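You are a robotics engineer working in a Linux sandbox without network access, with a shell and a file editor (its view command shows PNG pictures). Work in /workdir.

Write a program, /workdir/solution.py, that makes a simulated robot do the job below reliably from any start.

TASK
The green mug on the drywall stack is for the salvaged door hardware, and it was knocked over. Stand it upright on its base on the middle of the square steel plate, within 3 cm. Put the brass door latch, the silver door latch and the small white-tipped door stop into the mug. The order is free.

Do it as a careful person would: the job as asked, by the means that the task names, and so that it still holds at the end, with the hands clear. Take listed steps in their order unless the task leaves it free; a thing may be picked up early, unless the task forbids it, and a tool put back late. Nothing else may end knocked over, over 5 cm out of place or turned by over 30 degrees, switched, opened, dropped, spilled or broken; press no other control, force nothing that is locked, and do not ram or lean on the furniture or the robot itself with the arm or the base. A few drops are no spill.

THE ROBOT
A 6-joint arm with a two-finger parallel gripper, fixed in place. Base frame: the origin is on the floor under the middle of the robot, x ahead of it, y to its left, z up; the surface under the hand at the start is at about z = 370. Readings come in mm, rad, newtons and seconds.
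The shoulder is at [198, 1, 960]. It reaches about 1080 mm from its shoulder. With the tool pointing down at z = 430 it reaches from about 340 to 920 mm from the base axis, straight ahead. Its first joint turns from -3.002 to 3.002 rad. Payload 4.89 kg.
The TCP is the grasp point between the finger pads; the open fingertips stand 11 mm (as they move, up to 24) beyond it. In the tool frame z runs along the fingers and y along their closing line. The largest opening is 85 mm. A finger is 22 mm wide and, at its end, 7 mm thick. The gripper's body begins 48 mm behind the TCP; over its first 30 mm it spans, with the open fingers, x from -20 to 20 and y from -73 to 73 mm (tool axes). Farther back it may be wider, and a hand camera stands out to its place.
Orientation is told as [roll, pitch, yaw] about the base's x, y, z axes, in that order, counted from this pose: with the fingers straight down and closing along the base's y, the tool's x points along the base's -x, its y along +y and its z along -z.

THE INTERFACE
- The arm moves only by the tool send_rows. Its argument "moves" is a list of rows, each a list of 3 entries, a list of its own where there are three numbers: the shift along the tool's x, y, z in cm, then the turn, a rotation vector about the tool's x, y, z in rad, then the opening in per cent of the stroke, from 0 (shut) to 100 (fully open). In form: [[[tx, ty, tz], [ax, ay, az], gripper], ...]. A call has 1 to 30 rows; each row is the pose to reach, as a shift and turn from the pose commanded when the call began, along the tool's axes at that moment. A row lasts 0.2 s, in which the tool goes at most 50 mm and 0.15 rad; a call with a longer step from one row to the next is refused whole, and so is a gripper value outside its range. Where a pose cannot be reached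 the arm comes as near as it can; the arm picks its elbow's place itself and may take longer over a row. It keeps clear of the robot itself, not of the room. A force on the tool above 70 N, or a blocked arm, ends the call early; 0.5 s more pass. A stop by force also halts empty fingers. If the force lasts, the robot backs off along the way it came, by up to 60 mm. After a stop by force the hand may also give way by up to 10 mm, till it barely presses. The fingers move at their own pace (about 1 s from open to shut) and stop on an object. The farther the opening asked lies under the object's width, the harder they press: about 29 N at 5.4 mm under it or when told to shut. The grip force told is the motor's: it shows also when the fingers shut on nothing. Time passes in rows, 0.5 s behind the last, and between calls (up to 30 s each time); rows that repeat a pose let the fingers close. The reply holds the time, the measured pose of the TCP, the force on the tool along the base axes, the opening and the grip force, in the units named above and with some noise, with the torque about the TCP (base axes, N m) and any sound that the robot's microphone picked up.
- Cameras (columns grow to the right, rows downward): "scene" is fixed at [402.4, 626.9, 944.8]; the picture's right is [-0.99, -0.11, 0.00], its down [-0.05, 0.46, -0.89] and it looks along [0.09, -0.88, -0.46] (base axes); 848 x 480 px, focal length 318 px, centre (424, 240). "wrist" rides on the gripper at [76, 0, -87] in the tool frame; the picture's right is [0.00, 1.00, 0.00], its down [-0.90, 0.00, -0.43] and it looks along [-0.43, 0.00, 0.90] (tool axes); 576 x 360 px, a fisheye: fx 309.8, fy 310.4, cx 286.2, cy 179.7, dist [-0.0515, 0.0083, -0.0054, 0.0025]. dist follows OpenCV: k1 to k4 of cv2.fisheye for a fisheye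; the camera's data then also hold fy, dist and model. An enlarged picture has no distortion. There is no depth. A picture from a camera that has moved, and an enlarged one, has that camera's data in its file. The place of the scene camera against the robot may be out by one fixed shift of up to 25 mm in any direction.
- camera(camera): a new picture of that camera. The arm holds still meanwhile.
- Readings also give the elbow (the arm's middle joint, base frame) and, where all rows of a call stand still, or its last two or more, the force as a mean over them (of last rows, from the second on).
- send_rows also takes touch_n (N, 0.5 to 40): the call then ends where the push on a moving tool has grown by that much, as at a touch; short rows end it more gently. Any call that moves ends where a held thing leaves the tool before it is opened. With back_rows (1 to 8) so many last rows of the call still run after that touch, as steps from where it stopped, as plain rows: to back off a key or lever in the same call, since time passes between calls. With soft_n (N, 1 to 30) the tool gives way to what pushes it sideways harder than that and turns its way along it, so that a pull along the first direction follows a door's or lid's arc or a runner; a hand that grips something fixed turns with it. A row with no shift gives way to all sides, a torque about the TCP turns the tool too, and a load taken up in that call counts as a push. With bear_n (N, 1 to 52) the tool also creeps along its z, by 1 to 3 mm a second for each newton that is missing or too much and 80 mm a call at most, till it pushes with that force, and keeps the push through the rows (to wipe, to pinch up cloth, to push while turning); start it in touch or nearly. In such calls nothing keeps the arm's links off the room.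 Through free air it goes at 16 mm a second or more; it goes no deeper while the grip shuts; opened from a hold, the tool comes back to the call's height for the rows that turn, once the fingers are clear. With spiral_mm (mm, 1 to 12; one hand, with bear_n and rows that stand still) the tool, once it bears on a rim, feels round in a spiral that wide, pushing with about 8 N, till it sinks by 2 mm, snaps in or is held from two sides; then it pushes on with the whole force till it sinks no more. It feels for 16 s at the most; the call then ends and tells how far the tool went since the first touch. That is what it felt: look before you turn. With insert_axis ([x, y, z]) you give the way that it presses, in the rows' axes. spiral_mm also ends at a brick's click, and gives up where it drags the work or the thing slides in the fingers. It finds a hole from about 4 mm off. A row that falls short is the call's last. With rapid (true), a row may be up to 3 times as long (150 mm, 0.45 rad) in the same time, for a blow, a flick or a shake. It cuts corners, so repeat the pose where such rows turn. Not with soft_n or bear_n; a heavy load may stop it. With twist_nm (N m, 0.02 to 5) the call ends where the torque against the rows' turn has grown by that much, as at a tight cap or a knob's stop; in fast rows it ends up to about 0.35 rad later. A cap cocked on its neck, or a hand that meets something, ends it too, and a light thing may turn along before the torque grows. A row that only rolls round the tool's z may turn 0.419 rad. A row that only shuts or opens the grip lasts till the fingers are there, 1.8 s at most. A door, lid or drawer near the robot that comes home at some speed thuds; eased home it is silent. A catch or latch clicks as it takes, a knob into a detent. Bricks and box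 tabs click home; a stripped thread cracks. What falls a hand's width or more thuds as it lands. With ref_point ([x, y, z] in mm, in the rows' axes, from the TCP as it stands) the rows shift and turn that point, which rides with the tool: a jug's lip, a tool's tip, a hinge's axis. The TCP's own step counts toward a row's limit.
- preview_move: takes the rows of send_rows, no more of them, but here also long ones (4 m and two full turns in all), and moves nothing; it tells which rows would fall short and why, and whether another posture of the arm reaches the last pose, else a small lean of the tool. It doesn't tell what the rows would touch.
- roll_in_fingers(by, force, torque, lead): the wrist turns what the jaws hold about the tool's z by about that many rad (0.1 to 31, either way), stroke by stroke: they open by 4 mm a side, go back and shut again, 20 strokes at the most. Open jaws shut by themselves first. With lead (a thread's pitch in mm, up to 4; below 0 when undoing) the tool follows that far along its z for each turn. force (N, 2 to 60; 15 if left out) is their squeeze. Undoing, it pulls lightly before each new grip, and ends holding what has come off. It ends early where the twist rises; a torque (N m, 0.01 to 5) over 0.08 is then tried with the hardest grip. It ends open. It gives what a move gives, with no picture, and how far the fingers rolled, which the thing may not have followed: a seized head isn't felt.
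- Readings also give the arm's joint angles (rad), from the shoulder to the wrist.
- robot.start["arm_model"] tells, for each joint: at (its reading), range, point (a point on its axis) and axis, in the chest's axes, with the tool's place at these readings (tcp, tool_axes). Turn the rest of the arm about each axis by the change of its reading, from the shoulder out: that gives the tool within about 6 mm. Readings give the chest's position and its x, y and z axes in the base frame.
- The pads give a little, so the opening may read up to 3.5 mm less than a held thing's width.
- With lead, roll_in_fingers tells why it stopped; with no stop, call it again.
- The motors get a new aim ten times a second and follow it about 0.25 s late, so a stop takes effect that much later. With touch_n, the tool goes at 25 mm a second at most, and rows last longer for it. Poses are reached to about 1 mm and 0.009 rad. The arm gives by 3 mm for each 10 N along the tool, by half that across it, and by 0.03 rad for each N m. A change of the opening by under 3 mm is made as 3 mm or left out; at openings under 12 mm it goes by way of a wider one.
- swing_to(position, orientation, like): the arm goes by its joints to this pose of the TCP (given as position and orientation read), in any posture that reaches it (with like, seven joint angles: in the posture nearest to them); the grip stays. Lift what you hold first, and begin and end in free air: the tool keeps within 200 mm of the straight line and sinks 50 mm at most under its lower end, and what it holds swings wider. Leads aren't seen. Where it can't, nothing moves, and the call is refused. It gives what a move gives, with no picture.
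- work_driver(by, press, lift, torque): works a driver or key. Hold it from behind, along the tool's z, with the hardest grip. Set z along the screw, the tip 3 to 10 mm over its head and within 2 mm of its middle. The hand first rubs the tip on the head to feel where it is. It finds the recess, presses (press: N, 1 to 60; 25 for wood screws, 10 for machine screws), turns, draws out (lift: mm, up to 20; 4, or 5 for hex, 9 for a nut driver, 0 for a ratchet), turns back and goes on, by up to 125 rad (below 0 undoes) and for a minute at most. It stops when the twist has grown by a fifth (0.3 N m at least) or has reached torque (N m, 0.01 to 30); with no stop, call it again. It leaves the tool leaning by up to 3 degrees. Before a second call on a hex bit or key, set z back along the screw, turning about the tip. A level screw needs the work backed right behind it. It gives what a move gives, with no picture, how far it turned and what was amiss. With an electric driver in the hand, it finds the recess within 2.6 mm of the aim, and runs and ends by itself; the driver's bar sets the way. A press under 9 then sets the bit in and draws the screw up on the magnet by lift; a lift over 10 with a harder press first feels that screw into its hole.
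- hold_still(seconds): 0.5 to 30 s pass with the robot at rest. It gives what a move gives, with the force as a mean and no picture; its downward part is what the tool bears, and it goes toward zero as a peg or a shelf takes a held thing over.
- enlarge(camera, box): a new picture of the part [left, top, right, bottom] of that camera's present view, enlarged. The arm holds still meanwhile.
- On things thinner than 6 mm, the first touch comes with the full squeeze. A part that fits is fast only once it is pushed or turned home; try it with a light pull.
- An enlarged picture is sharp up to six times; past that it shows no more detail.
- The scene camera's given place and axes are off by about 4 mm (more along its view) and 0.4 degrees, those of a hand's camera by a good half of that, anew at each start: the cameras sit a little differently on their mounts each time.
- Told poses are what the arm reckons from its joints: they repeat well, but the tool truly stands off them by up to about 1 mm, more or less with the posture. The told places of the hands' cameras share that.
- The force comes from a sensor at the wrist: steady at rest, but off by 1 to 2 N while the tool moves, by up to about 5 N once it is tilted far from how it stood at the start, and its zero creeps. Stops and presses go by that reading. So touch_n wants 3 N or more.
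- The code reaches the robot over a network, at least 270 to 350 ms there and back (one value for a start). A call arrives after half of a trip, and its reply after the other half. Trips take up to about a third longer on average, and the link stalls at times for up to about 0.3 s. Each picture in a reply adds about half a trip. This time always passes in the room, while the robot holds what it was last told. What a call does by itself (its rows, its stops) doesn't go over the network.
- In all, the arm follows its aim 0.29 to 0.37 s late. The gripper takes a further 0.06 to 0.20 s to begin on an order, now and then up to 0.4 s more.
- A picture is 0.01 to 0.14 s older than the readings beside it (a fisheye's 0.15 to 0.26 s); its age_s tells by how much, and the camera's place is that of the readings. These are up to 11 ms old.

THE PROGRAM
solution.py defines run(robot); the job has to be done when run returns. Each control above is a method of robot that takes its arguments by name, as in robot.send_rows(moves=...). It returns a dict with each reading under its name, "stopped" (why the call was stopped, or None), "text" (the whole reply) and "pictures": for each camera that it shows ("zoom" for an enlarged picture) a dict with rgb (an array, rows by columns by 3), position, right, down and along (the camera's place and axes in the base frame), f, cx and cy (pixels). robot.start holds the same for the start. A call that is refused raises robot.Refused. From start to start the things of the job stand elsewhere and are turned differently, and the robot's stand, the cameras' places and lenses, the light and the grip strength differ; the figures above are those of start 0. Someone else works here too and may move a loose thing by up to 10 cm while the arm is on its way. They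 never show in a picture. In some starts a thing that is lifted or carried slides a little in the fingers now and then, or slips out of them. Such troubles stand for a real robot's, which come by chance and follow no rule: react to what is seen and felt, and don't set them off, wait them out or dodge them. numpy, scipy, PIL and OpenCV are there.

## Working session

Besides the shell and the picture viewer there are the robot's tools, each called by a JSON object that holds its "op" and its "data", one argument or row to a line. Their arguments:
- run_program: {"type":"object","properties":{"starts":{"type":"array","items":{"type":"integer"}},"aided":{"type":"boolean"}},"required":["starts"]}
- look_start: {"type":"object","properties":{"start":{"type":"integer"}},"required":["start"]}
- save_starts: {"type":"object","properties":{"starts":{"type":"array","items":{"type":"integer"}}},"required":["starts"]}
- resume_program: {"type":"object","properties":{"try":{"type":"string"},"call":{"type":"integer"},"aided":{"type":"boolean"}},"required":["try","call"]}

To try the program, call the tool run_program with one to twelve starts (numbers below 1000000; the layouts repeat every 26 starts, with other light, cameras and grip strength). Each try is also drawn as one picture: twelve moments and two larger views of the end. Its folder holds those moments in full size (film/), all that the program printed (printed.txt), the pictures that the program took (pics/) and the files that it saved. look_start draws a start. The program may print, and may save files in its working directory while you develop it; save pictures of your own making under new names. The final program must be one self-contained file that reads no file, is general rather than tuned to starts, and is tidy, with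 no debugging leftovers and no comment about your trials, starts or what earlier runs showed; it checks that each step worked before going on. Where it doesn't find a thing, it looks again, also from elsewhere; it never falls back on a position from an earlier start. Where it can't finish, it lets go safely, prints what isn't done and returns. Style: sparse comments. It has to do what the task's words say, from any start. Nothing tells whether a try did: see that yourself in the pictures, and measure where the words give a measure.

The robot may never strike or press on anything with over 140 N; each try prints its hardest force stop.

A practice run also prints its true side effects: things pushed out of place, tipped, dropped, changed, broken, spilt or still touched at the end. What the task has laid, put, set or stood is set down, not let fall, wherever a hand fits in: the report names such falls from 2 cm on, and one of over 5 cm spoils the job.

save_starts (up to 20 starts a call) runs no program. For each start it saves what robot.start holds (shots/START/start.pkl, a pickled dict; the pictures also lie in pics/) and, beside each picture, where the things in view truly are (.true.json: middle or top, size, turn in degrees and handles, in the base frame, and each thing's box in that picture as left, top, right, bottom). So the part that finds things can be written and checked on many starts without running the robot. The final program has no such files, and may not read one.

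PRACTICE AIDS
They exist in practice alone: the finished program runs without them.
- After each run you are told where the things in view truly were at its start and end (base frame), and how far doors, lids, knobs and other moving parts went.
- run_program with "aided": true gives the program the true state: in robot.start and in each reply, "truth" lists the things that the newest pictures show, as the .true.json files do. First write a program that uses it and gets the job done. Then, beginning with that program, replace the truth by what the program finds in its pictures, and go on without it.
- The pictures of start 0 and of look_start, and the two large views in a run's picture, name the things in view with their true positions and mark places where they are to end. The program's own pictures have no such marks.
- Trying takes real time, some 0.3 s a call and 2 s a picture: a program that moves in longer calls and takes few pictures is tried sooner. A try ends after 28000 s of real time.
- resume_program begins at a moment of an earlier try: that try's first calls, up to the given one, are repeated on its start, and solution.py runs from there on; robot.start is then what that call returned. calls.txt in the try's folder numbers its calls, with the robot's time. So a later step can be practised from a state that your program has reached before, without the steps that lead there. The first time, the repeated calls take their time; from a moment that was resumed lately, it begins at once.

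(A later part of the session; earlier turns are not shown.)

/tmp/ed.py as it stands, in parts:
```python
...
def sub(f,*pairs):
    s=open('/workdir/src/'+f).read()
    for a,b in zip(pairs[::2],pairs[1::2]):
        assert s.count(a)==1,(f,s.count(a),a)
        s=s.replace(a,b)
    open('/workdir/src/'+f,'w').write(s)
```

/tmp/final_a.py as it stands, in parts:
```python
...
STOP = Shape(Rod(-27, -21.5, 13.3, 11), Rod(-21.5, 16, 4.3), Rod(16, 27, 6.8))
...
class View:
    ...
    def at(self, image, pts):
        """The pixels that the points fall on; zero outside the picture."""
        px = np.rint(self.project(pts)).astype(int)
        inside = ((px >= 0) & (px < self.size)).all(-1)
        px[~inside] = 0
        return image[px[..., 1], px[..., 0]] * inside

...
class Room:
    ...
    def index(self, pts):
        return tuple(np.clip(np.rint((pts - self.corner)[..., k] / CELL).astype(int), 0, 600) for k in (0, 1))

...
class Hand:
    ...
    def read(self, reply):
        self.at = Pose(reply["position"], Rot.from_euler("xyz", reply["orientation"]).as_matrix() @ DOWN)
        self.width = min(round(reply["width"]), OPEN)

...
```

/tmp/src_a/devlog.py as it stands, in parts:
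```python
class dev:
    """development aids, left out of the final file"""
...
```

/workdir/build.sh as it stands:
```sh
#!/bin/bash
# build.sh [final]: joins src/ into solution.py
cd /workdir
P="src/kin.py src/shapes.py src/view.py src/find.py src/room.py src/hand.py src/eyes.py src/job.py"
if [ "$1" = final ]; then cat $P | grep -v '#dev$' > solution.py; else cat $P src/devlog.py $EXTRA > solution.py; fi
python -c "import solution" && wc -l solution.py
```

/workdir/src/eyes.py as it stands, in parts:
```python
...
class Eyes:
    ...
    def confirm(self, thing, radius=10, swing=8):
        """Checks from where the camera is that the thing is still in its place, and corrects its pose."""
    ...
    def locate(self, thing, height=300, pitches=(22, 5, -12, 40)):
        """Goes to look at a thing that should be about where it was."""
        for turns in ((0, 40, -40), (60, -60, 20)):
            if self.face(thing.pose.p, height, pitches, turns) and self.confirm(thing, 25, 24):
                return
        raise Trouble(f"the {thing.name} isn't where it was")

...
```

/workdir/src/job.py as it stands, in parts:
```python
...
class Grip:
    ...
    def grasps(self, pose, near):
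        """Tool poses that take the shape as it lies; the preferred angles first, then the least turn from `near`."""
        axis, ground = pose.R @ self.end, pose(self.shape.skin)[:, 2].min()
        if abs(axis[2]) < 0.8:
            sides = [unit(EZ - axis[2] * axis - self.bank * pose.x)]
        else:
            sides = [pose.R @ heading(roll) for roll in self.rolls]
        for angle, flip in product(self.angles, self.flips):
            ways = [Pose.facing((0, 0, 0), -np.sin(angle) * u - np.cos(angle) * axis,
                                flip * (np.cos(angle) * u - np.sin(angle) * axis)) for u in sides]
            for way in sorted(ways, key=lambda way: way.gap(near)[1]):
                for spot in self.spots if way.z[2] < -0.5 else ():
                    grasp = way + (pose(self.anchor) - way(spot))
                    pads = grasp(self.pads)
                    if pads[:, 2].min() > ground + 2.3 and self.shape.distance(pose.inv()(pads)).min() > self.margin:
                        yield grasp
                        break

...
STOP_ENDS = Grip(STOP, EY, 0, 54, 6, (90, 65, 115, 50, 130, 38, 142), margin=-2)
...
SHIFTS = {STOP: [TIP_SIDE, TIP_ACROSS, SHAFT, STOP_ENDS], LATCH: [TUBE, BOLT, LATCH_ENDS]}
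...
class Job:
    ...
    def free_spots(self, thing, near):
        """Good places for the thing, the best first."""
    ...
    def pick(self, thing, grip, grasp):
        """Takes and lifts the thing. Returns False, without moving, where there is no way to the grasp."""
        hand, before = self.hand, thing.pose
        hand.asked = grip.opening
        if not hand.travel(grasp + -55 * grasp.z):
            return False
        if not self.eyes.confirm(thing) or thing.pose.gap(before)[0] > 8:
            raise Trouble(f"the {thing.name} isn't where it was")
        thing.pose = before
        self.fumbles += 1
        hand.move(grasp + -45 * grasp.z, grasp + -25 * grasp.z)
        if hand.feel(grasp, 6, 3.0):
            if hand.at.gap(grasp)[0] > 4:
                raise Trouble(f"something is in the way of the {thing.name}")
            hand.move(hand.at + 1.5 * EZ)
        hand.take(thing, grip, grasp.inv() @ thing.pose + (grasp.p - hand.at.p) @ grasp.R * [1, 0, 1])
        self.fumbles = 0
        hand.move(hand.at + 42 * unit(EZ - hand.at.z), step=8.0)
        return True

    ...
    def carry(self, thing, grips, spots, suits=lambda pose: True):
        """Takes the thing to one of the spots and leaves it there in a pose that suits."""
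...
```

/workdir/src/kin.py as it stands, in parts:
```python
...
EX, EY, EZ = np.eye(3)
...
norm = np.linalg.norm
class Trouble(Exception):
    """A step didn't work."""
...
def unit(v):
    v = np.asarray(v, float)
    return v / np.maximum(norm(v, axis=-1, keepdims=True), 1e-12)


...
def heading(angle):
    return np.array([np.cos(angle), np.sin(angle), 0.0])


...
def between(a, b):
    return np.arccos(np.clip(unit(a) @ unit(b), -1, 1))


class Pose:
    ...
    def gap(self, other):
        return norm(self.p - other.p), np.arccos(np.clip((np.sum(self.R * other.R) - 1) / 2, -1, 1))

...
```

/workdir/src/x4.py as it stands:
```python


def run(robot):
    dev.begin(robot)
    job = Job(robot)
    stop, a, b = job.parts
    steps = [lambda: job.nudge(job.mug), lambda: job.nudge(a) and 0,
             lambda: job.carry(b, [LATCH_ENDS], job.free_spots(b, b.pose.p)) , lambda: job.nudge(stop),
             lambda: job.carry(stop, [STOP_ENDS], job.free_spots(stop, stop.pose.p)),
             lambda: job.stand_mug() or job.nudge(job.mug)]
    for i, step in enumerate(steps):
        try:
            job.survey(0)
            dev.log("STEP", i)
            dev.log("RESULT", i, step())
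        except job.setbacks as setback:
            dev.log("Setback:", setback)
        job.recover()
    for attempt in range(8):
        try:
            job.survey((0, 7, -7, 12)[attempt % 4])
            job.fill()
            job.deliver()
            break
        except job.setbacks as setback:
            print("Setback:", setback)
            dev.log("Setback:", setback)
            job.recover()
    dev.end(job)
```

{"op": "run_program", "data": {
  "starts": [0,3,7,9,16,19],
  "aided": true
}}

```text
start 0: the program ran to its end; ended at 1478 s after 760 calls; force stops 0; side effects: none; picture: runs/029_start0/film.png
truly, at the start (base frame, mm): mug middle [550.0, -355.0, 401.0], turned 43.0 degrees; square steel cover middle [732.0, -98.0, 371.0], turned -67.0 degrees; door stop middle [444.0, -560.0, 397.0], turned -167.0 degrees; door latch middle [633.0, -183.0, 382.0], turned -160.0 degrees; door latch middle [234.0, -571.0, 382.0], turned 104.0 degrees
truly, at the end (base frame, mm): mug middle [734.0, -80.0, 420.0], turned 79.0 degrees; square steel cover middle [732.0, -98.0, 371.0], turned -67.0 degrees; door stop middle [735.0, -78.0, 407.0], turned 143.0 degrees; door latch middle [729.0, -107.0, 418.0], turned 79.0 degrees; door latch middle [720.0, -90.0, 436.0], turned -37.0 degrees; drywall screw box middle [595.0, -454.0, 412.0], turned 45.0 degrees
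truly, parts that move: bit case lid turns from 0 (shut) to 120 (open) degrees: -0 at the start, -0 to -0 on the way, -0 at the end
Setback: the mug isn't where it was
Setback: the door latch slipped out of the fingers
Setback: the door latch slipped out of the fingers
sim 1476 real 2741

start 3: the program ran to its end; ended at 1776 s after 929 calls; force stops 0; side effects: none; picture: runs/029_start3/film.png
truly, at the start (base frame, mm): mug middle [703.0, -508.0, 401.0], turned 43.0 degrees; square steel cover middle [861.0, -148.0, 371.0], turned -173.0 degrees; door stop middle [565.0, -728.0, 397.0], turned -74.0 degrees; door latch middle [595.0, -258.0, 382.0], turned 166.0 degrees; door latch middle [353.0, -670.0, 382.0], turned 133.0 degrees
truly, at the end (base frame, mm): mug middle [727.0, 82.0, 417.0], turned 85.0 degrees; square steel cover middle [861.0, -148.0, 371.0], turned -173.0 degrees; door stop middle [532.0, -561.0, 380.0], turned -17.0 degrees; door latch middle [643.0, -220.0, 382.0], turned 147.0 degrees; door latch middle [333.0, -565.0, 382.0], turned 130.0 degrees; drywall screw box middle [748.0, -607.0, 412.0], turned 45.0 degrees
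truly, parts that move: bit case lid turns from 0 (shut) to 120 (open) degrees: -0 at the start, -0 to -0 on the way, -0 at the end
Setback: the door stop slipped out of the fingers
Setback: the door stop isn't where it was
Setback: the door stop isn't where it was
Setback: the door stop isn't where it was
Setback: the door stop isn't where it was
Setback: the door stop isn't where it was
Setback: the door stop isn't where it was
Setback: the door stop isn't where it was
sim 1775 real 3469

start 7: the program ran to its end; ended at 1213 s after 622 calls; force stops 0; side effects: none; picture: runs/029_start7/film.png
truly, at the start (base frame, mm): mug middle [678.0, 590.0, 401.0], turned 133.0 degrees; square steel cover middle [529.0, 829.0, 371.0], turned 113.0 degrees; door stop middle [841.0, 477.0, 397.0], turned -12.0 degrees; door latch middle [395.0, 356.0, 382.0], turned 113.0 degrees; door latch middle [544.0, 368.0, 382.0], turned -129.0 degrees
truly, at the end (base frame, mm): mug middle [512.0, 822.0, 420.0], turned -161.0 degrees; square steel cover middle [529.0, 829.0, 371.0], turned 113.0 degrees; door stop middle [509.0, 835.0, 407.0], turned 94.0 degrees; door latch middle [537.0, 824.0, 418.0], turned 155.0 degrees; door latch middle [518.0, 819.0, 436.0], turned 36.0 degrees; drywall screw middle [709.0, 869.0, 373.0], turned 79.0 degrees; drywall screw box middle [776.0, 635.0, 412.0], turned 135.0 degrees; carton flap middle [747.0, 1097.0, 583.0], turned to 0.0 degrees (shut 88.0, open 0.0)
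truly, parts that move: bit case lid turns from 0 (shut) to 120 (open) degrees: -0 at the start, -0 to -0 on the way, -0 at the end; carton flap turns from 88 (shut) to 0 (open) degrees: 0 at the start, 0 to 0 on the way, 0 at the end; carton side flap turns from 0 (shut) to 170 (open) degrees: 8 at the start, 8 to 8 on the way, 8 at the end
Setback: the door latch isn't where it was
sim 1211 real 2276

start 9: the program ran to its end; ended at 1395 s after 717 calls; force stops 0; side effects: none; picture: runs/029_start9/film.png
truly, at the start (base frame, mm): mug middle [789.0, -594.0, 401.0], turned 43.0 degrees; square steel cover middle [870.0, -462.0, 371.0], turned 17.0 degrees; door stop middle [622.0, -607.0, 397.0], turned 160.0 degrees; door latch middle [818.0, -268.0, 382.0], turned -42.0 degrees; door latch middle [544.0, -619.0, 382.0], turned 131.0 degrees
truly, at the end (base frame, mm): mug middle [881.0, -449.0, 420.0], turned 49.0 degrees; square steel cover middle [871.0, -462.0, 371.0], turned 18.0 degrees; door stop middle [883.0, -447.0, 407.0], turned 126.0 degrees; door latch middle [865.0, -469.0, 418.0], turned 49.0 degrees; door latch middle [864.0, -451.0, 436.0], turned -75.0 degrees; drywall screw box middle [834.0, -693.0, 412.0], turned 45.0 degrees
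truly, parts that move: bit case lid turns from 0 (shut) to 120 (open) degrees: -0 at the start, -0 to -0 on the way, -0 at the end
Setback: the door stop slipped out of the fingers
Setback: the door stop slipped out of the fingers
sim 1393 real 2669

start 16: the program ran to its end; ended at 1162 s after 581 calls; force stops 0; side effects: none; picture: runs/029_start16/film.png
truly, at the start (base frame, mm): mug middle [882.0, -62.0, 401.0], turned 88.0 degrees; square steel cover middle [907.0, 351.0, 371.0], turned -94.0 degrees; door stop middle [646.0, -368.0, 397.0], turned 179.0 degrees; door latch middle [505.0, 147.0, 382.0], turned 180.0 degrees; door latch middle [884.0, -426.0, 382.0], turned 155.0 degrees
truly, at the end (base frame, mm): mug middle [901.0, 366.0, 420.0], turned 109.0 degrees; square steel cover middle [907.0, 351.0, 371.0], turned -94.0 degrees; door stop middle [899.0, 368.0, 407.0], turned 141.0 degrees; door latch middle [911.0, 341.0, 418.0], turned 114.0 degrees; door latch middle [894.0, 349.0, 436.0], turned -2.0 degrees; drywall screw middle [1116.0, 113.0, 373.0], turned 34.0 degrees
truly, parts that move: bit case lid turns from 0 (shut) to 120 (open) degrees: -0 at the start, -0 to -0 on the way, -0 at the end; carton flap turns from 88 (shut) to 0 (open) degrees: 0 at the start, 0 to 0 on the way, 0 at the end
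sim 1160 real 2145

start 19: the program ran to its end; ended at 1341 s after 699 calls; force stops 0; side effects: none; picture: runs/029_start19/film.png
truly, at the start (base frame, mm): mug middle [635.0, 138.0, 401.0], turned 88.0 degrees; square steel cover middle [899.0, 240.0, 371.0], turned 104.0 degrees; door stop middle [461.0, -115.0, 397.0], turned -150.0 degrees; door latch middle [532.0, 180.0, 382.0], turned -132.0 degrees; door latch middle [444.0, -21.0, 382.0], turned 28.0 degrees
truly, at the end (base frame, mm): mug middle [906.0, 257.0, 420.0], turned 69.0 degrees; square steel cover middle [899.0, 240.0, 371.0], turned 104.0 degrees; door stop middle [894.0, 259.0, 407.0], turned 144.0 degrees; door latch middle [902.0, 234.0, 418.0], turned 106.0 degrees; door latch middle [886.0, 243.0, 436.0], turned -25.0 degrees; drywall screw box middle [737.0, 100.0, 412.0], turned 90.0 degrees
truly, parts that move: bit case lid turns from 0 (shut) to 120 (open) degrees: -0 at the start, -0 to -0 on the way, -0 at the end
Setback: the door latch isn't where it was
sim 1339 real 2537
```

```bash
cd /workdir; for s in 0 3 7 9 16 19; do echo "== $s"; grep "STEP\|RESULT\|nudge\|Setback\|dropped" runs/029_start$s/log.txt | head -24 | cut -c1-70 | tr '\n' ';' | sed 's/\[[0-9]*\] //g'; echo; done
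```

```text
== 0
STEP 0;nudge mug 60.0 [ 0.4 -0.3  0. ] 0.0;RESULT 0 False;STEP 1;nudge door latch -40.0 [ 0. -0.  0.] 1.57;RESULT 1 False;STEP 2;RESULT 2 True;STEP 3;nudge door stop 120.0 [-0.  0.  0.] 0.0;RESULT 3 False;STEP 4;Setback: missed the door stop;STEP 5;nudge mug 180.0 [-0.  0.  0.] 0.0;RESULT 5 False;Setback: the mug isn't where it was;Setback: the door latch slipped out of the fingers;Setback: the door latch slipped out of the fingers;
== 3
STEP 0;nudge mug -160.0 [ 0.4 -0.3  0. ] 3.14;RESULT 0 False;STEP 1;nudge door latch 40.0 [0. 0. 0.] 1.57;RESULT 1 False;STEP 2;RESULT 2 True;STEP 3;nudge door stop 180.0 [ 0.3 -0.4  0. ] 0.0;RESULT 3 False;STEP 4;Setback: missed the door stop;STEP 5;nudge mug 60.0 [ 0.5 -0.   0. ] 0.0;RESULT 5 False;Setback: the door stop slipped out of the fingers;Setback: the door stop isn't where it was;Setback: the door stop isn't where it was;Setback: the door stop isn't where it was;Setback: the door stop isn't where it was;Setback: the door stop isn't where it was;Setback: the door stop isn't where it was;Setback: the door stop isn't where it was;
== 7
STEP 0;nudge mug -80.0 [0.4 0.3 0. ] 3.14;RESULT 0 False;STEP 1;nudge door latch 120.0 [-0.  0.  0.] 1.57;RESULT 1 False;STEP 2;RESULT 2 True;STEP 3;nudge door stop -60.0 [0.4 0.3 0. ] 0.0;RESULT 3 False;STEP 4;RESULT 4 False;STEP 5;nudge mug 160.0 [0.2 0.5 0. ] 0.0;RESULT 5 False;Setback: the door latch isn't where it was;
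== 9
STEP 0;RESULT 0 None;STEP 1;nudge door latch 160.0 [-0.  0.  0.] 1.57;RESULT 1 False;STEP 2;RESULT 2 True;STEP 3;nudge door stop 100.0 [-0.  0.  0.] 0.0;RESULT 3 False;STEP 4;Setback: missed the door stop;STEP 5;nudge mug -160.0 [-0.5 -0.2  0. ] 0.0;RESULT 5 False;Setback: the door stop slipped out of the fingers;Setback: the door stop slipped out of the fingers;
== 16
STEP 0;nudge mug -120.0 [ 0.5 -0.   0. ] 0.0;RESULT 0 False;STEP 1;nudge door latch 20.0 [0. 0. 0.] 1.57;RESULT 1 False;STEP 2;RESULT 2 False;STEP 3;nudge door stop 120.0 [-0.  0.  0.] 0.0;RESULT 3 False;STEP 4;Setback: missed the door stop;dropped find door latch;STEP 5;nudge mug 120.0 [0.4 0.3 0. ] 0.0;RESULT 5 False;
== 19
STEP 0;nudge mug 80.0 [0.5 0.1 0. ] 0.0;RESULT 0 False;STEP 1;nudge door latch 40.0 [0. 0. 0.] 1.57;RESULT 1 False;STEP 2;RESULT 2 True;STEP 3;nudge door stop -40.0 [ 0. -0.  0.] 3.14;RESULT 3 False;STEP 4;Setback: missed the door stop;STEP 5;nudge mug -80.0 [ 0.1 -0.5  0. ] 0.0;RESULT 5 False;Setback: the door latch isn't where it was;
```

```bash
cd /workdir; grep -v preview runs/029_start3/log.txt | awk -F'[][]' '$2>880' | grep "stop\|Setback" | grep -v survey | head -36 | cut -c1-150
```

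```text
[887]   fit62 door stop  0.58 [ 506.3 -733.5  397. ] z 0/0 err [3.3 1.5 0. ] yaw -54.0 tilt 0
[906]   fit64 door stop  0.63 [ 506.3 -733.4  397. ] z 0/0 err [3.3 1.6 0. ] yaw -54.0 tilt 0
[911]   fit65 door stop  0.59 [ 505.7 -733.5  397. ] z 0/0 err [2.7 1.5 0. ] yaw -54.0 tilt 0
[919] take door stop 14
[926]   rows {} off [ -59.4 -284.8  -31.7] 0.38 stopped in row 13: the held thing left the tool; the commanded pose is [-1.1  0.5 -0.3] w 0.0
[926] Setback: the door stop slipped out of the fingers
[988]   fit69 door stop  0.16 [ 632.7 -225.1  380. ] z -24/97 
[1000]   fit70 door stop  0.32 [ 533.  -559.8  380. ] z -104/97 err [1.  1.2 0. ] yaw -17.0 tilt 96
[1007]   fit71 door stop  0.29 [ 532.2 -561.   380. ] z -104/97 err [0.2 0.  0. ] yaw -17.0 tilt 96
[1029]   fit74 door stop  0.36 [ 533.6 -559.2  380. ] z -104/97 err [1.6 1.8 0. ] yaw -17.0 tilt 96
[1029] regrasp door stop
[1037]   fit75 door stop  0.36 [ 532.  -567.9  380. ] z -105/97 err [-0.  -6.9  0. ] yaw -17.0 tilt 96
[1037] Setback: the door stop isn't where it was
[1103]   fit79 door stop  0.19 [ 348.4 -565.3  380. ] z 132/97 
[1115]   fit80 door stop  0.29 [ 534.9 -558.4  380. ] z -105/97 err [2.9 2.6 0. ] yaw -17.0 tilt 96
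[1124]   fit81 door stop  0.31 [ 532.4 -560.8  380. ] z -105/97 err [0.4 0.2 0. ] yaw -17.0 tilt 96
[1146]   fit84 door stop  0.36 [ 533.7 -559.   380. ] z -104/97 err [1.7 2.  0. ] yaw -17.0 tilt 96
[1146] regrasp door stop
[1154]   fit85 door stop  0.39 [ 531.7 -567.4  380. ] z -105/97 err [-0.3 -6.4  0. ] yaw -17.0 tilt 96
[1154] Setback: the door stop isn't where it was
[1220]   fit89 door stop  0.2 [ 654.8 -220.9  380. ] z 148/97 
[1233]   fit90 door stop  0.3 [ 532.3 -559.9  380. ] z -104/97 err [0.3 1.1 0. ] yaw -17.0 tilt 96
[1240]   fit91 door stop  0.3 [ 532.4 -561.1  380. ] z -105/97 err [ 0.4 -0.1  0. ] yaw -17.0 tilt 96
[1262]   fit94 door stop  0.34 [ 533.7 -559.2  380. ] z -104/97 err [1.7 1.8 0. ] yaw -17.0 tilt 96
[1262] regrasp door stop
[1270]   fit95 door stop  0.36 [ 532.1 -567.7  380. ] z -105/97 err [ 0.1 -6.7  0. ] yaw -17.0 tilt 96
[1270] Setback: the door stop isn't where it was
[1357]   fit100 door stop  0.31 [ 533.5 -559.1  380. ] z -103/97 err [1.5 1.9 0. ] yaw -17.0 tilt 96
[1365]   fit101 door stop  0.31 [ 532.4 -561.1  380. ] z -105/97 err [ 0.4 -0.1  0. ] yaw -17.0 tilt 96
[1387]   fit104 door stop  0.33 [ 533.4 -558.9  380. ] z -105/97 err [1.4 2.1 0. ] yaw -17.0 tilt 96
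[1387] regrasp door stop
[1395]   fit105 door stop  0.34 [ 531.8 -568.2  380. ] z -105/97 err [-0.2 -7.2  0. ] yaw -17.0 tilt 96
[1395] Setback: the door stop isn't where it was
[1445]   fit108 door stop  0.16 [ 654.6 -220.   380. ] z 149/97 
[1472]   fit110 door stop  0.31 [ 533.  -559.8  380. ] z -104/97 err [1.  1.2 0. ] yaw -17.0 tilt 96
[1480]   fit111 door stop  0.31 [ 532.5 -561.   380. ] z -104/97 err [ 0.5 -0.   0. ] yaw -17.0 tilt 96
```

```bash
cd /workdir; for s in 0 3 9 16 19; do echo "== $s"; grep -v preview runs/029_start$s/log.txt | sed -n '/STEP 4/,/STEP 5/p' | grep "stop\|rows" | grep -v survey | head -5 | cut -c1-140;  grep -v preview runs/029_start$s/log.txt | sed -n '/STEP 3/,/STEP 4/p' | grep "fit.*stop" | tail -1 | cut -c1-140; done
```

```text
== 0
[580]   fit35 door stop  0.56 [ 402.5 -503.1  397. ] z 0/0 err [-2.5  0.9  0. ] yaw -169.0 tilt 0
[589] take door stop 13
[589] Setback: missed the door stop
[658]   fit39 door stop  0.58 [ 404.6 -504.9  397. ] z 0/0 err [-0.4 -0.9  0. ] yaw -169.0 tilt 0
[548]   fit32 door stop  0.54 [ 404.9 -504.9  397. ] z 0/0 err [-0.1 -0.9  0. ] yaw -169.0 tilt 0
== 3
[607]   fit45 door stop  0.62 [ 502.7 -737.1  397. ] z 0/0 err [ 1.7 -2.1  0. ] yaw -53.0 tilt 0
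[616] take door stop 13
[616] Setback: missed the door stop
[716]   fit52 door stop  0.58 [ 506.6 -733.5  397. ] z 0/0 err [3.6 1.5 0. ] yaw -54.0 tilt 0
[595]   fit44 door stop  0.59 [ 504.  -733.5  397. ] z 0/0 err [3.  1.5 0. ] yaw -53.0 tilt 0
== 9
[558]   fit36 door stop  0.56 [ 610.2 -539.6  397. ] z 0/0 err [-0.8  1.4  0. ] yaw 159.0 tilt 0
[568] take door stop 13
[568] Setback: missed the door stop
[652]   fit40 door stop  0.59 [ 615.9 -539.9  397. ] z 0/0 err [2.9 0.1 0. ] yaw 160.0 tilt 0
[540]   fit34 door stop  0.56 [ 614.6 -539.9  397. ] z 0/0 err [3.6 1.1 0. ] yaw 159.0 tilt 0
== 16
[574]   fit42 door stop  0.61 [ 614. -309.  397.] z 0/0 err [2. 0. 0.] yaw -180.0 tilt 0
[584] take door stop 13
[584] Setback: missed the door stop
[640]   fit46 door stop  0.24 [596.1 141.  380. ] z -88/97 
[655]   fit47 door stop  0.49 [ 611.4 -309.7  397. ] z 0/0 err [ 0.4 -0.7  0. ] yaw -180.0 tilt 0
[534]   fit37 door stop  0.5 [ 611.4 -309.2  397. ] z 0/0 err [-0.6 -0.2  0. ] yaw -180.0 tilt 0
== 19
[593]   fit39 door stop  0.58 [ 514.9 -157.3  397. ] z 0/0 err [0.9 2.7 0. ] yaw -158.0 tilt 0
[602] take door stop 13
[602] Setback: missed the door stop
[668]   fit43 door stop  0.54 [ 516.7 -161.7  397. ] z 0/0 err [ 1.7 -1.7  0. ] yaw -159.0 tilt 0
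[554]   fit35 door stop  0.56 [ 516.  -160.9  397. ] z 0/0 err [ 2.  -0.9  0. ] yaw -158.0 tilt 0
```

```bash
cd /workdir; cat > /tmp/e7.py <<'EOF'
from ed import sub
sub('job.py',
'''        axis, ground = pose.R @ self.end, pose(self.shape.skin)[:, 2].min()
''','''        if self.end is EY and abs(pose.z[2]) > 0.5:  # end to end only while the shape lies
            return
        axis, ground = pose.R @ self.end, pose(self.shape.skin)[:, 2].min()
''',
'''        if not self.eyes.confirm(thing) or thing.pose.gap(before)[0] > 8:
            raise Trouble(f"the {thing.name} isn't where it was")
        thing.pose = before
        self.fumbles += 1
''','''        self.fumbles += 1
        sight = unit(before.p - hand.at(self.eyes.lens.pose.p))
        if not self.eyes.confirm(thing) or norm(np.cross(thing.pose.p - before.p, sight)) > 7:
            raise Trouble(f"the {thing.name} isn't where it was")
        thing.pose = before
''')
EOF
PYTHONPATH=. python3 /tmp/e7.py; python3 - <<'EOF'
s=open('/workdir/src/x4.py').read()
a=s.index('    steps = ['); b=s.index('    for i, step')
s=s[:a]+'''    rng = np.random.default_rng(int(dev.time.time() * 1000) % 100000)
    want = heading(rng.uniform(0, 6.3))

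    def lay():
        job.eyes.locate(stop)
        return job.carry(stop, SHIFTS[STOP], job.free_spots(stop, stop.pose.p), lambda pose: pose.z @ want > 0.7) or \\
            job.carry(stop, SHIFTS[STOP], job.free_spots(stop, stop.pose.p), lambda pose: abs(pose.z[2]) < 0.5)

    def ends():
        job.eyes.locate(stop)
        return job.carry(stop, [STOP_ENDS], job.free_spots(stop, stop.pose.p), lambda pose: between(pose.z, stop.pose.z) > 0.8)

    steps = [lay, ends]
'''+s[b:]
open('/workdir/src/x4.py','w').write(s)
EOF
./build.sh; (timeout 500 python3 mock.py $(seq 0 2 25) > /tmp/m1.txt 2>&1 & timeout 500 python3 mock.py $(seq 1 2 25) > /tmp/m2.txt 2>&1; wait); cat /tmp/m1.txt /tmp/m2.txt | grep -c "off 0 sim"; cat /tmp/m1.txt /tmp/m2.txt | grep -v "off 0 sim" | grep -v ^cpu | head; EXTRA=src/x4.py ./build.sh
```

```text
1428 solution.py
26
1466 solution.py
```

{"op": "run_program", "data": {
  "starts": [124,125,126,127,128,129,130,131,132,133],
  "aided": true
}}

```text
start 124: the program ran to its end; ended at 968 s after 512 calls; force stops 0; side effects: none; picture: runs/030_start124/film.png
truly, at the start (base frame, mm): mug middle [559.0, -566.0, 401.0], turned 42.0 degrees; square steel cover middle [788.0, -380.0, 371.0], turned -40.0 degrees; door stop middle [433.0, -461.0, 397.0], turned 51.0 degrees; door latch middle [491.0, -332.0, 382.0], turned -149.0 degrees; door latch middle [436.0, -683.0, 382.0], turned 6.0 degrees
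truly, at the end (base frame, mm): mug middle [798.0, -363.0, 420.0], turned 59.0 degrees; square steel cover middle [788.0, -380.0, 371.0], turned -40.0 degrees; door stop middle [796.0, -360.0, 407.0], turned -95.0 degrees; door latch middle [781.0, -370.0, 436.0], turned -36.0 degrees; door latch middle [785.0, -388.0, 418.0], turned 70.0 degrees; drywall screw box middle [605.0, -668.0, 412.0], turned 45.0 degrees
truly, parts that move: bit case lid turns from 0 (shut) to 120 (open) degrees: -0 at the start, -0 to -0 on the way, -0 at the end
Setback: the door stop slipped out of the fingers
Setback: the door latch slipped out of the fingers
sim 966 real 2071

start 125: the program ran to its end; ended at 1178 s after 581 calls; force stops 0; side effects: none; picture: runs/030_start125/film.png
truly, at the start (base frame, mm): mug middle [544.0, -349.0, 401.0], turned 43.0 degrees; square steel cover middle [683.0, -283.0, 371.0], turned 89.0 degrees; door stop middle [512.0, -628.0, 397.0], turned 97.0 degrees; door latch middle [763.0, -137.0, 382.0], turned 50.0 degrees; door latch middle [267.0, -566.0, 382.0], turned -118.0 degrees
truly, at the end (base frame, mm): mug middle [694.0, -269.0, 420.0], turned 49.0 degrees; square steel cover middle [683.0, -283.0, 371.0], turned 89.0 degrees; door stop middle [690.0, -264.0, 407.0], turned 92.0 degrees; door latch middle [676.0, -274.0, 436.0], turned -46.0 degrees; door latch middle [679.0, -292.0, 418.0], turned 68.0 degrees; drywall screw box middle [589.0, -448.0, 412.0], turned 45.0 degrees
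truly, parts that move: bit case lid turns from 0 (shut) to 120 (open) degrees: -0 at the start, -0 to -0 on the way, -0 at the end
Setback: the door stop slipped out of the fingers
Setback: the door stop slipped out of the fingers
Setback: the door stop slipped out of the fingers
sim 1175 real 2614

start 126: the program ran to its end; ended at 679 s after 347 calls; force stops 0; side effects: none; picture: runs/030_start126/film.png
truly, at the start (base frame, mm): mug middle [748.0, -337.0, 401.0], turned 88.0 degrees; square steel cover middle [902.0, -131.0, 371.0], turned -46.0 degrees; door stop middle [751.0, -462.0, 397.0], turned 166.0 degrees; door latch middle [445.0, -87.0, 382.0], turned -51.0 degrees; door latch middle [469.0, -578.0, 382.0], turned 67.0 degrees
truly, at the end (base frame, mm): mug middle [891.0, -116.0, 420.0], turned 129.0 degrees; square steel cover middle [902.0, -131.0, 371.0], turned -46.0 degrees; door stop middle [907.0, -109.0, 407.0], turned 103.0 degrees; door latch middle [901.0, -139.0, 418.0], turned 77.0 degrees; door latch middle [892.0, -122.0, 436.0], turned -42.0 degrees; drywall screw box middle [850.0, -375.0, 412.0], turned 90.0 degrees
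truly, parts that move: bit case lid turns from 0 (shut) to 120 (open) degrees: -0 at the start, -0 to -0 on the way, -0 at the end
sim 677 real 1599

start 127: the program ran to its end; ended at 654 s after 314 calls; force stops 0; side effects: none; picture: runs/030_start127/film.png
truly, at the start (base frame, mm): mug middle [578.0, -381.0, 401.0], turned 44.0 degrees; square steel cover middle [631.0, -298.0, 371.0], turned -174.0 degrees; door stop middle [474.0, -620.0, 397.0], turned 6.0 degrees; door latch middle [676.0, -172.0, 382.0], turned -112.0 degrees; door latch middle [344.0, -501.0, 382.0], turned -49.0 degrees
truly, at the end (base frame, mm): mug middle [644.0, -286.0, 420.0], turned 40.0 degrees; square steel cover middle [631.0, -298.0, 371.0], turned -174.0 degrees; door stop middle [640.0, -279.0, 407.0], turned -55.0 degrees; door latch middle [625.0, -288.0, 436.0], turned -50.0 degrees; door latch middle [625.0, -307.0, 418.0], turned 60.0 degrees; drywall screw box middle [622.0, -481.0, 412.0], turned 45.0 degrees
truly, parts that move: bit case lid turns from 0 (shut) to 120 (open) degrees: -0 at the start, -0 to -0 on the way, -0 at the end
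sim 651 real 1624

start 128: the program ran to its end; ended at 695 s after 362 calls; force stops 0; side effects: none; picture: runs/030_start128/film.png
truly, at the start (base frame, mm): mug middle [798.0, -50.0, 401.0], turned 88.0 degrees; square steel cover middle [990.0, 168.0, 371.0], turned 13.0 degrees; door stop middle [610.0, -198.0, 397.0], turned -9.0 degrees; door latch middle [532.0, 95.0, 382.0], turned -87.0 degrees; door latch middle [572.0, -110.0, 382.0], turned -2.0 degrees
truly, at the end (base frame, mm): mug middle [974.0, 178.0, 420.0], turned 149.0 degrees; square steel cover middle [990.0, 168.0, 371.0], turned 13.0 degrees; door stop middle [989.0, 185.0, 407.0], turned -58.0 degrees; door latch middle [987.0, 156.0, 418.0], turned 73.0 degrees; door latch middle [975.0, 169.0, 436.0], turned 1.0 degrees; drywall screw box middle [900.0, -88.0, 412.0], turned 90.0 degrees
truly, parts that move: bit case lid turns from 0 (shut) to 120 (open) degrees: -0 at the start, -0 to -0 on the way, -0 at the end
Setback: missed the door latch
sim 693 real 1794

start 129: the program ran to its end; ended at 894 s after 469 calls; force stops 0; side effects: none; picture: runs/030_start129/film.png
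truly, at the start (base frame, mm): mug middle [572.0, -377.0, 401.0], turned 43.0 degrees; square steel cover middle [688.0, -339.0, 371.0], turned 40.0 degrees; door stop middle [357.0, -342.0, 397.0], turned 175.0 degrees; door latch middle [581.0, -142.0, 382.0], turned 27.0 degrees; door latch middle [197.0, -525.0, 382.0], turned -146.0 degrees
truly, at the end (base frame, mm): mug middle [701.0, -327.0, 420.0], turned 39.0 degrees; square steel cover middle [688.0, -339.0, 371.0], turned 40.0 degrees; door stop middle [696.0, -319.0, 407.0], turned 132.0 degrees; door latch middle [683.0, -348.0, 418.0], turned 65.0 degrees; door latch middle [681.0, -329.0, 436.0], turned -43.0 degrees; drywall screw box middle [617.0, -476.0, 412.0], turned 45.0 degrees
Setback: missed the door latch
sim 892 real 1882

start 130: the program ran to its end; ended at 741 s after 377 calls; force stops 0; side effects: none; picture: runs/030_start130/film.png
truly, at the start (base frame, mm): mug middle [550.0, -355.0, 401.0], turned 43.0 degrees; square steel cover middle [732.0, -98.0, 371.0], turned -67.0 degrees; door stop middle [444.0, -560.0, 397.0], turned -167.0 degrees; door latch middle [633.0, -183.0, 382.0], turned -160.0 degrees; door latch middle [234.0, -571.0, 382.0], turned 104.0 degrees
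truly, at the end (base frame, mm): mug middle [741.0, -84.0, 420.0], turned 59.0 degrees; square steel cover middle [732.0, -98.0, 371.0], turned -67.0 degrees; door stop middle [734.0, -78.0, 407.0], turned 154.0 degrees; door latch middle [731.0, -109.0, 418.0], turned 85.0 degrees; door latch middle [721.0, -93.0, 436.0], turned -25.0 degrees; drywall screw box middle [595.0, -454.0, 412.0], turned 45.0 degrees
Setback: the door latch slipped out of the fingers
sim 739 real 1822

start 131: the program ran to its end; ended at 779 s after 398 calls; force stops 0; side effects: none; picture: runs/030_start131/film.png
truly, at the start (base frame, mm): mug middle [748.0, -249.0, 401.0], turned 88.0 degrees; square steel cover middle [1003.0, -108.0, 371.0], turned 85.0 degrees; door stop middle [627.0, -682.0, 397.0], turned 44.0 degrees; door latch middle [421.0, 15.0, 382.0], turned 107.0 degrees; door latch middle [647.0, -349.0, 382.0], turned -134.0 degrees
truly, at the end (base frame, mm): mug middle [990.0, -96.0, 420.0], turned 137.0 degrees; square steel cover middle [1003.0, -108.0, 371.0], turned 85.0 degrees; door stop middle [1003.0, -89.0, 407.0], turned -113.0 degrees; door latch middle [1003.0, -118.0, 418.0], turned 90.0 degrees; door latch middle [992.0, -103.0, 436.0], turned -28.0 degrees; drywall screw box middle [850.0, -287.0, 412.0], turned 90.0 degrees; drywall screw middle [1166.0, -137.0, 373.0], turned 34.0 degrees; carton flap middle [1354.0, -2.0, 583.0], turned to 0.0 degrees (shut 88.0, open 0.0)
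truly, parts that move: carton flap turns from 88 (shut) to 0 (open) degrees: 0 at the start, 0 to 0 on the way, 0 at the end; bit case lid turns from 0 (shut) to 120 (open) degrees: -0 at the start, -0 to -0 on the way, -0 at the end; carton side flap turns from 0 (shut) to 170 (open) degrees: 8 at the start, 8 to 8 on the way, 8 at the end
Setback: the door latch slipped out of the fingers
sim 777 real 1739

start 132: the program ran to its end; ended at 638 s after 326 calls; force stops 0; side effects: none; picture: runs/030_start132/film.png
truly, at the start (base frame, mm): mug middle [668.0, -461.0, 401.0], turned 43.0 degrees; square steel cover middle [875.0, -451.0, 371.0], turned 45.0 degrees; door stop middle [581.0, -742.0, 397.0], turned 25.0 degrees; door latch middle [535.0, -222.0, 382.0], turned -44.0 degrees; door latch middle [444.0, -376.0, 382.0], turned 150.0 degrees
truly, at the end (base frame, mm): mug middle [889.0, -438.0, 420.0], turned 40.0 degrees; square steel cover middle [875.0, -451.0, 371.0], turned 45.0 degrees; door stop middle [883.0, -431.0, 407.0], turned 88.0 degrees; door latch middle [869.0, -441.0, 436.0], turned -42.0 degrees; door latch middle [870.0, -460.0, 418.0], turned 62.0 degrees; drywall screw box middle [713.0, -560.0, 412.0], turned 45.0 degrees; drywall screw middle [1045.0, -674.0, 373.0], turned -11.0 degrees
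truly, parts that move: bit case lid turns from 0 (shut) to 120 (open) degrees: -0 at the start, -0 to -0 on the way, -0 at the end
sim 636 real 1450

start 133: the program ran to its end; ended at 772 s after 364 calls; force stops 0; side effects: none; picture: runs/030_start133/film.png
truly, at the start (base frame, mm): mug middle [703.0, -508.0, 401.0], turned 43.0 degrees; square steel cover middle [861.0, -149.0, 371.0], turned -173.0 degrees; door stop middle [565.0, -728.0, 397.0], turned -74.0 degrees; door latch middle [595.0, -258.0, 382.0], turned 166.0 degrees; door latch middle [353.0, -670.0, 382.0], turned 133.0 degrees
truly, at the end (base frame, mm): mug middle [870.0, -134.0, 420.0], turned 59.0 degrees; square steel cover middle [861.0, -149.0, 371.0], turned -173.0 degrees; door stop middle [866.0, -130.0, 407.0], turned 134.0 degrees; door latch middle [866.0, -153.0, 418.0], turned 168.0 degrees; door latch middle [849.0, -144.0, 435.0], turned -12.0 degrees
truly, parts that move: bit case lid turns from 0 (shut) to 120 (open) degrees: -0 at the start, -0 to -0 on the way, -0 at the end
sim 770 real 1754
```

```bash
cd /workdir; for s in $(seq 124 133); do echo -n "$s: "; sed -n '/STEP 1/,/RESULT 1\|Setback/p' runs/030_start$s/log.txt | grep "take\|RESULT\|Setback" | cut -c1-70 | tr '\n' ';' | sed 's/\[[0-9]*\] //g'; echo; done; for s in 128 129; do echo "== $s"; grep -v preview runs/030_start$s/log.txt | grep -B5 -A0 "missed" | cut -c1-170; grep -v preview runs/030_start$s/log.txt | grep -A8 "missed" | grep "fit.*latch" | cut -c1-170; done
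```

```text
124: take door stop 55;RESULT 1 True;
125: RESULT 1 False;
126: RESULT 1 False;
127: RESULT 1 False;
128: RESULT 1 False;
129: take door stop 55;RESULT 1 True;
130: RESULT 1 False;
131: RESULT 1 False;
132: RESULT 1 False;
133: RESULT 1 False;
== 128
[474]   fit37 mug  0.57 [639.8 265.  417.5] z -64/0 err [-0.2  0.2  0.5] yaw 159.0 tilt 0
[474] inside changed 0.47 0.23 0.15 [('stop', [636.0, 280.0, 404.0], 0), ('latch', [644.0, 254.0, 416.0], 70)]
[480]   fit38 door latch  0.58 [ 572.  -109.7  381.8] z -2/88 err [-0.   0.3 -0.2] yaw -2.0 tilt 1
[486]   fit39 door latch  0.62 [ 572.3 -109.8  381.8] z -2/88 err [ 0.3  0.2 -0.2] yaw -2.0 tilt 1
[495] take door latch 0
[495] Setback: missed the door latch
[550]   fit41 door latch  0.5 [ 519.1 -136.1  381.8] z -1/88 err [ 0.1  0.9 -0.2] yaw -1.0 tilt 1
[575]   fit44 door latch  0.6 [ 518.8 -136.3  381.8] z -1/88 err [-0.2  0.7 -0.2] yaw -1.0 tilt 1
[580]   fit45 door latch  0.66 [ 518.6 -136.1  381.8] z -1/88 err [-0.4  0.9 -0.2] yaw -1.0 tilt 1
== 129
[649]   fit53 mug  0.6 [744.6 -60.5 417.5] z 12/0 err [0.8 0.2 0.5] yaw 59.0 tilt 0
[649] inside changed 0.56 0.24 0.16 [('stop', [746.0, -39.0, 404.0], 0), ('latch', [743.0, -74.0, 415.0], 73)]
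[657]   fit54 door latch  0.63 [ 195.3 -524.1  381.8] z -146/88 err [-1.7  0.9 -0.2] yaw -146.0 tilt 1
[664]   fit55 door latch  0.66 [ 195.  -522.8  381.8] z -146/88 err [-2.   2.2 -0.2] yaw -146.0 tilt 1
[673] take door latch 0
[673] Setback: missed the door latch
[740]   fit57 door latch  0.47 [ 161.3 -590.6  381.8] z -147/88 err [-1.7  2.4 -0.2] yaw -148.0 tilt 1
[767]   fit60 door latch  0.66 [ 161.2 -592.9  381.8] z -147/88 err [-1.8  0.1 -0.2] yaw -148.0 tilt 1
```

```bash
cd /workdir; for s in $(seq 124 133); do echo -n "$s: "; sed -n '/STEP 0/,/RESULT 1/p' runs/030_start$s/log.txt | grep "take\|RESULT\|Setback\|fit.*stop" | grep -v HELD | cut -c1-75 | sed 's/\[[0-9]*\] //g; s/ *fit[0-9]* door stop *//; s/\[.*\] z//; s/err.*//' | tr '\n' ';'; echo; done; grep -c dropped runs/030_*/log.txt | tr '\n' ' '; grep -h -B3 "dropped" runs/030_*/log.txt | grep "err" | head
```

```text
124: 0.63  0/0 ;0.52  0/0 ;take door stop 8;0.43  159/97 ;RESULT 0 True;0.32  159/97 ;0.43  159/97 ;0.43  160/97 ;0.41  158/97 ;take door stop 55;0.34  110/97 ;RESULT 1 True;
125: 0.57  0/0 ;RESULT 0 False;0.53  0/0 ;0.56  0/0 ;RESULT 1 False;
126: 0.61  0/0 ;RESULT 0 False;0.19  -112/97 ;0.58  0/0 ;0.63  0/0 ;RESULT 1 False;
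127: 0.59  0/0 ;RESULT 0 False;0.52  0/0 ;0.58  0/0 ;RESULT 1 False;
128: 0.62  0/0 ;RESULT 0 False;0.19  83/97 ;0.53  0/0 ;0.6  0/0 ;RESULT 1 False;
129: 0.5  0/0 ;0.57  0/0 ;take door stop 9;0.42  122/97 ;RESULT 0 True;0.16  37/97 ;0.18  -142/97 ;0.38  121/97 ;0.44  122/97 ;0.42  121/97 ;take door stop 55;0.42  171/97 ;RESULT 1 True;
130: 0.63  0/0 ;RESULT 0 False;0.17  -161/97 ;0.61  0/0 ;0.62  0/0 ;RESULT 1 False;
131: 0.6  0/0 ;RESULT 0 False;0.55  0/0 ;0.59  0/0 ;RESULT 1 False;
132: 0.55  0/0 ;RESULT 0 False;0.48  0/0 ;0.53  0/0 ;RESULT 1 False;
133: 0.59  0/0 ;RESULT 0 False;0.18  77/97 ;0.56  0/0 ;0.58  0/0 ;RESULT 1 False;
runs/030_start124/log.txt:0 runs/030_start125/log.txt:3 runs/030_start126/log.txt:0 runs/030_start127/log.txt:1 runs/030_start128/log.txt:0 runs/030_start129/log.txt:0 runs/030_start130/log.txt:0 runs/030_start131/log.txt:0 runs/030_start132/log.txt:0 runs/030_start133/log.txt:0 
```

```bash
cd /workdir; ./build.sh final; cp solution.py /tmp/final_b.py; rm -rf /tmp/src_b; cp -r src /tmp/src_b; awk 'length>120 {print FNR": "length": "$0}' solution.py; grep -n "open(\|dev\b\|truth\|pickle" solution.py; grep -n "#" solution.py | cut -c1-150; sed -n '/def pick/,/def set_down/p;/def nudge/,/def direct/p' solution.py
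```

```text
1338 solution.py
12:TOP = 370.0  # height of the drywall stack
23:# ---------------------------------------------------------------- geometry
162:# ---------------------------------------------------------------- shapes
289:# Each shape has its middle at the origin and its long axis along z.
359:# ---------------------------------------------------------------- pictures
441:# ---------------------------------------------------------------- fitting shapes to pictures
522:# ---------------------------------------------------------------- the room
637:# ---------------------------------------------------------------- the hand
769:# ---------------------------------------------------------------- looking
771:# How each shape can lie on the stack, and after how many degrees about the vertical that repeats.
937:# ---------------------------------------------------------------- grips and ways into the mug
957:        if self.end is EY and abs(pose.z[2]) > 0.5:  # end to end only while the shape lies
1006:# The stop stands against the wall and the first latch leans away from it, plate down; the second goes beside them.
1019:# ---------------------------------------------------------------- the job
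    def pick(self, thing, grip, grasp):
        """Takes and lifts the thing. Returns False, without moving, where there is no way to the grasp."""
        hand, before = self.hand, thing.pose
        hand.asked = grip.opening
        if not hand.travel(grasp + -55 * grasp.z):
            return False
        self.fumbles += 1
        sight = unit(before.p - hand.at(self.eyes.lens.pose.p))
        if not self.eyes.confirm(thing) or norm(np.cross(thing.pose.p - before.p, sight)) > 7:
            raise Trouble(f"the {thing.name} isn't where it was")
        thing.pose = before
        hand.move(grasp + -45 * grasp.z, grasp + -25 * grasp.z)
        if hand.feel(grasp, 6, 3.0):
            if hand.at.gap(grasp)[0] > 4:
                raise Trouble(f"something is in the way of the {thing.name}")
            hand.move(hand.at + 1.5 * EZ)
        hand.take(thing, grip, grasp.inv() @ thing.pose + (grasp.p - hand.at.p) @ grasp.R * [1, 0, 1])
        self.fumbles = 0
        hand.move(hand.at + 42 * unit(EZ - hand.at.z), step=8.0)
        return True

    def set_down(self, poses):
    def nudge(self, thing):
        """Pushes the thing with the shut fingers toward more room."""
        hand, width = self.hand, 4
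        spot, out = np.append(thing.pose.p[:2], TOP + tip(width) + 4), heading(self.arm.outward(thing.pose.p))
        ways = sorted(map(heading, rad(range(0, 360, 20))), key=lambda way: -self.merit(spot + 70 * way, thing))
        for way in ways[:12]:
            behind = ((thing.pose(thing.shape.skin) - spot) @ way).min() - 20
            for lean, roll in product((0 * way, 0.5 * way, 0.5 * out, out), rad((90, 270, 0, 180))):
                start = Pose.facing(spot + behind * way + 8 * norm(lean) * EZ, lean - EZ, turn(EZ, roll) @ way)
                stroke = line(start, start + 80 * way)
                if hand.clearance(start, width) > 1 and all(self.workable(pose, width, thing) for pose in stroke):
                    hand.jaws(width)
                    if hand.travel(start + -55 * start.z):
                        thing.pose = None
                        return hand.feel(start, 5, 2.5) or hand.feel(stroke[-1], 6, 3.0)

    def make_room(self, thing):
        """Takes away a part that lies close to the thing, or else pushes the thing itself."""
        close = [part for part in self.outside()
                 if part is not thing and part.pose and norm(part.pose.p - thing.pose.p) < 140]
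        if not any(self.carry(part, SHIFTS[part.shape], self.free_spots(part, part.pose.p)) for part in close):
            self.nudge(thing)

    def carry_mug(self, spots):
        if not self.carry(self.mug, [MUG_TOP if self.mug.upright() else MUG_SIDE], spots):
            self.make_room(self.mug)
            raise Trouble("can't get a useful hold on the mug")

    def tracks(self, part, way, hold, shifts=(0, 1.5, -1.5, 3, -3)):
        """Tool paths that take the part, so held, from above the mug as far into it as the fingers fit."""
        mug, width, back = self.mug, way.grip.width, way.grip.stem(hold).inv()
        floor, out = mug.pose(FLOOR * EZ), heading(bearing(mug.pose.x) + self.front + way.azimuth)

        def fits(pose):
            return all(MUG.distance((mug.pose.inv() @ pose)(hand_points(opening))).min() > gap
                       for opening, gap in ((width, 1.5), (width + 4, 0)))

        sides = [[Pose.facing(floor + r * out + h * EZ, EZ + np.tan(rad(lean)) * out, side * out)
                  for r, h, lean in way.track] for side in (1, -1)]
        sides.sort(key=lambda marks: ((marks[-1] @ back).z[2].round(1), -self.arm.slack(marks[0] @ back)))
        for shift, marks in product(shifts, sides):
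            stems = marks[:1] + [pose for a, b in zip(marks, marks[1:]) for pose in line(a, b, 2.0, 0.025)]
            path = [stem @ back + shift * out for stem in stems]
            while not fits(path[-1]) and stems[len(path) - 1].p[2] < stems[-1].p[2] + way.short:
                path.pop()
            checks = path[::-6] + path[:1]
            if all(fits(pose) and self.hand.clearance(pose, width, skip=[mug, part]) > 10 for pose in checks):
                yield path

    def direct(self, part, ways, pose=None):
```

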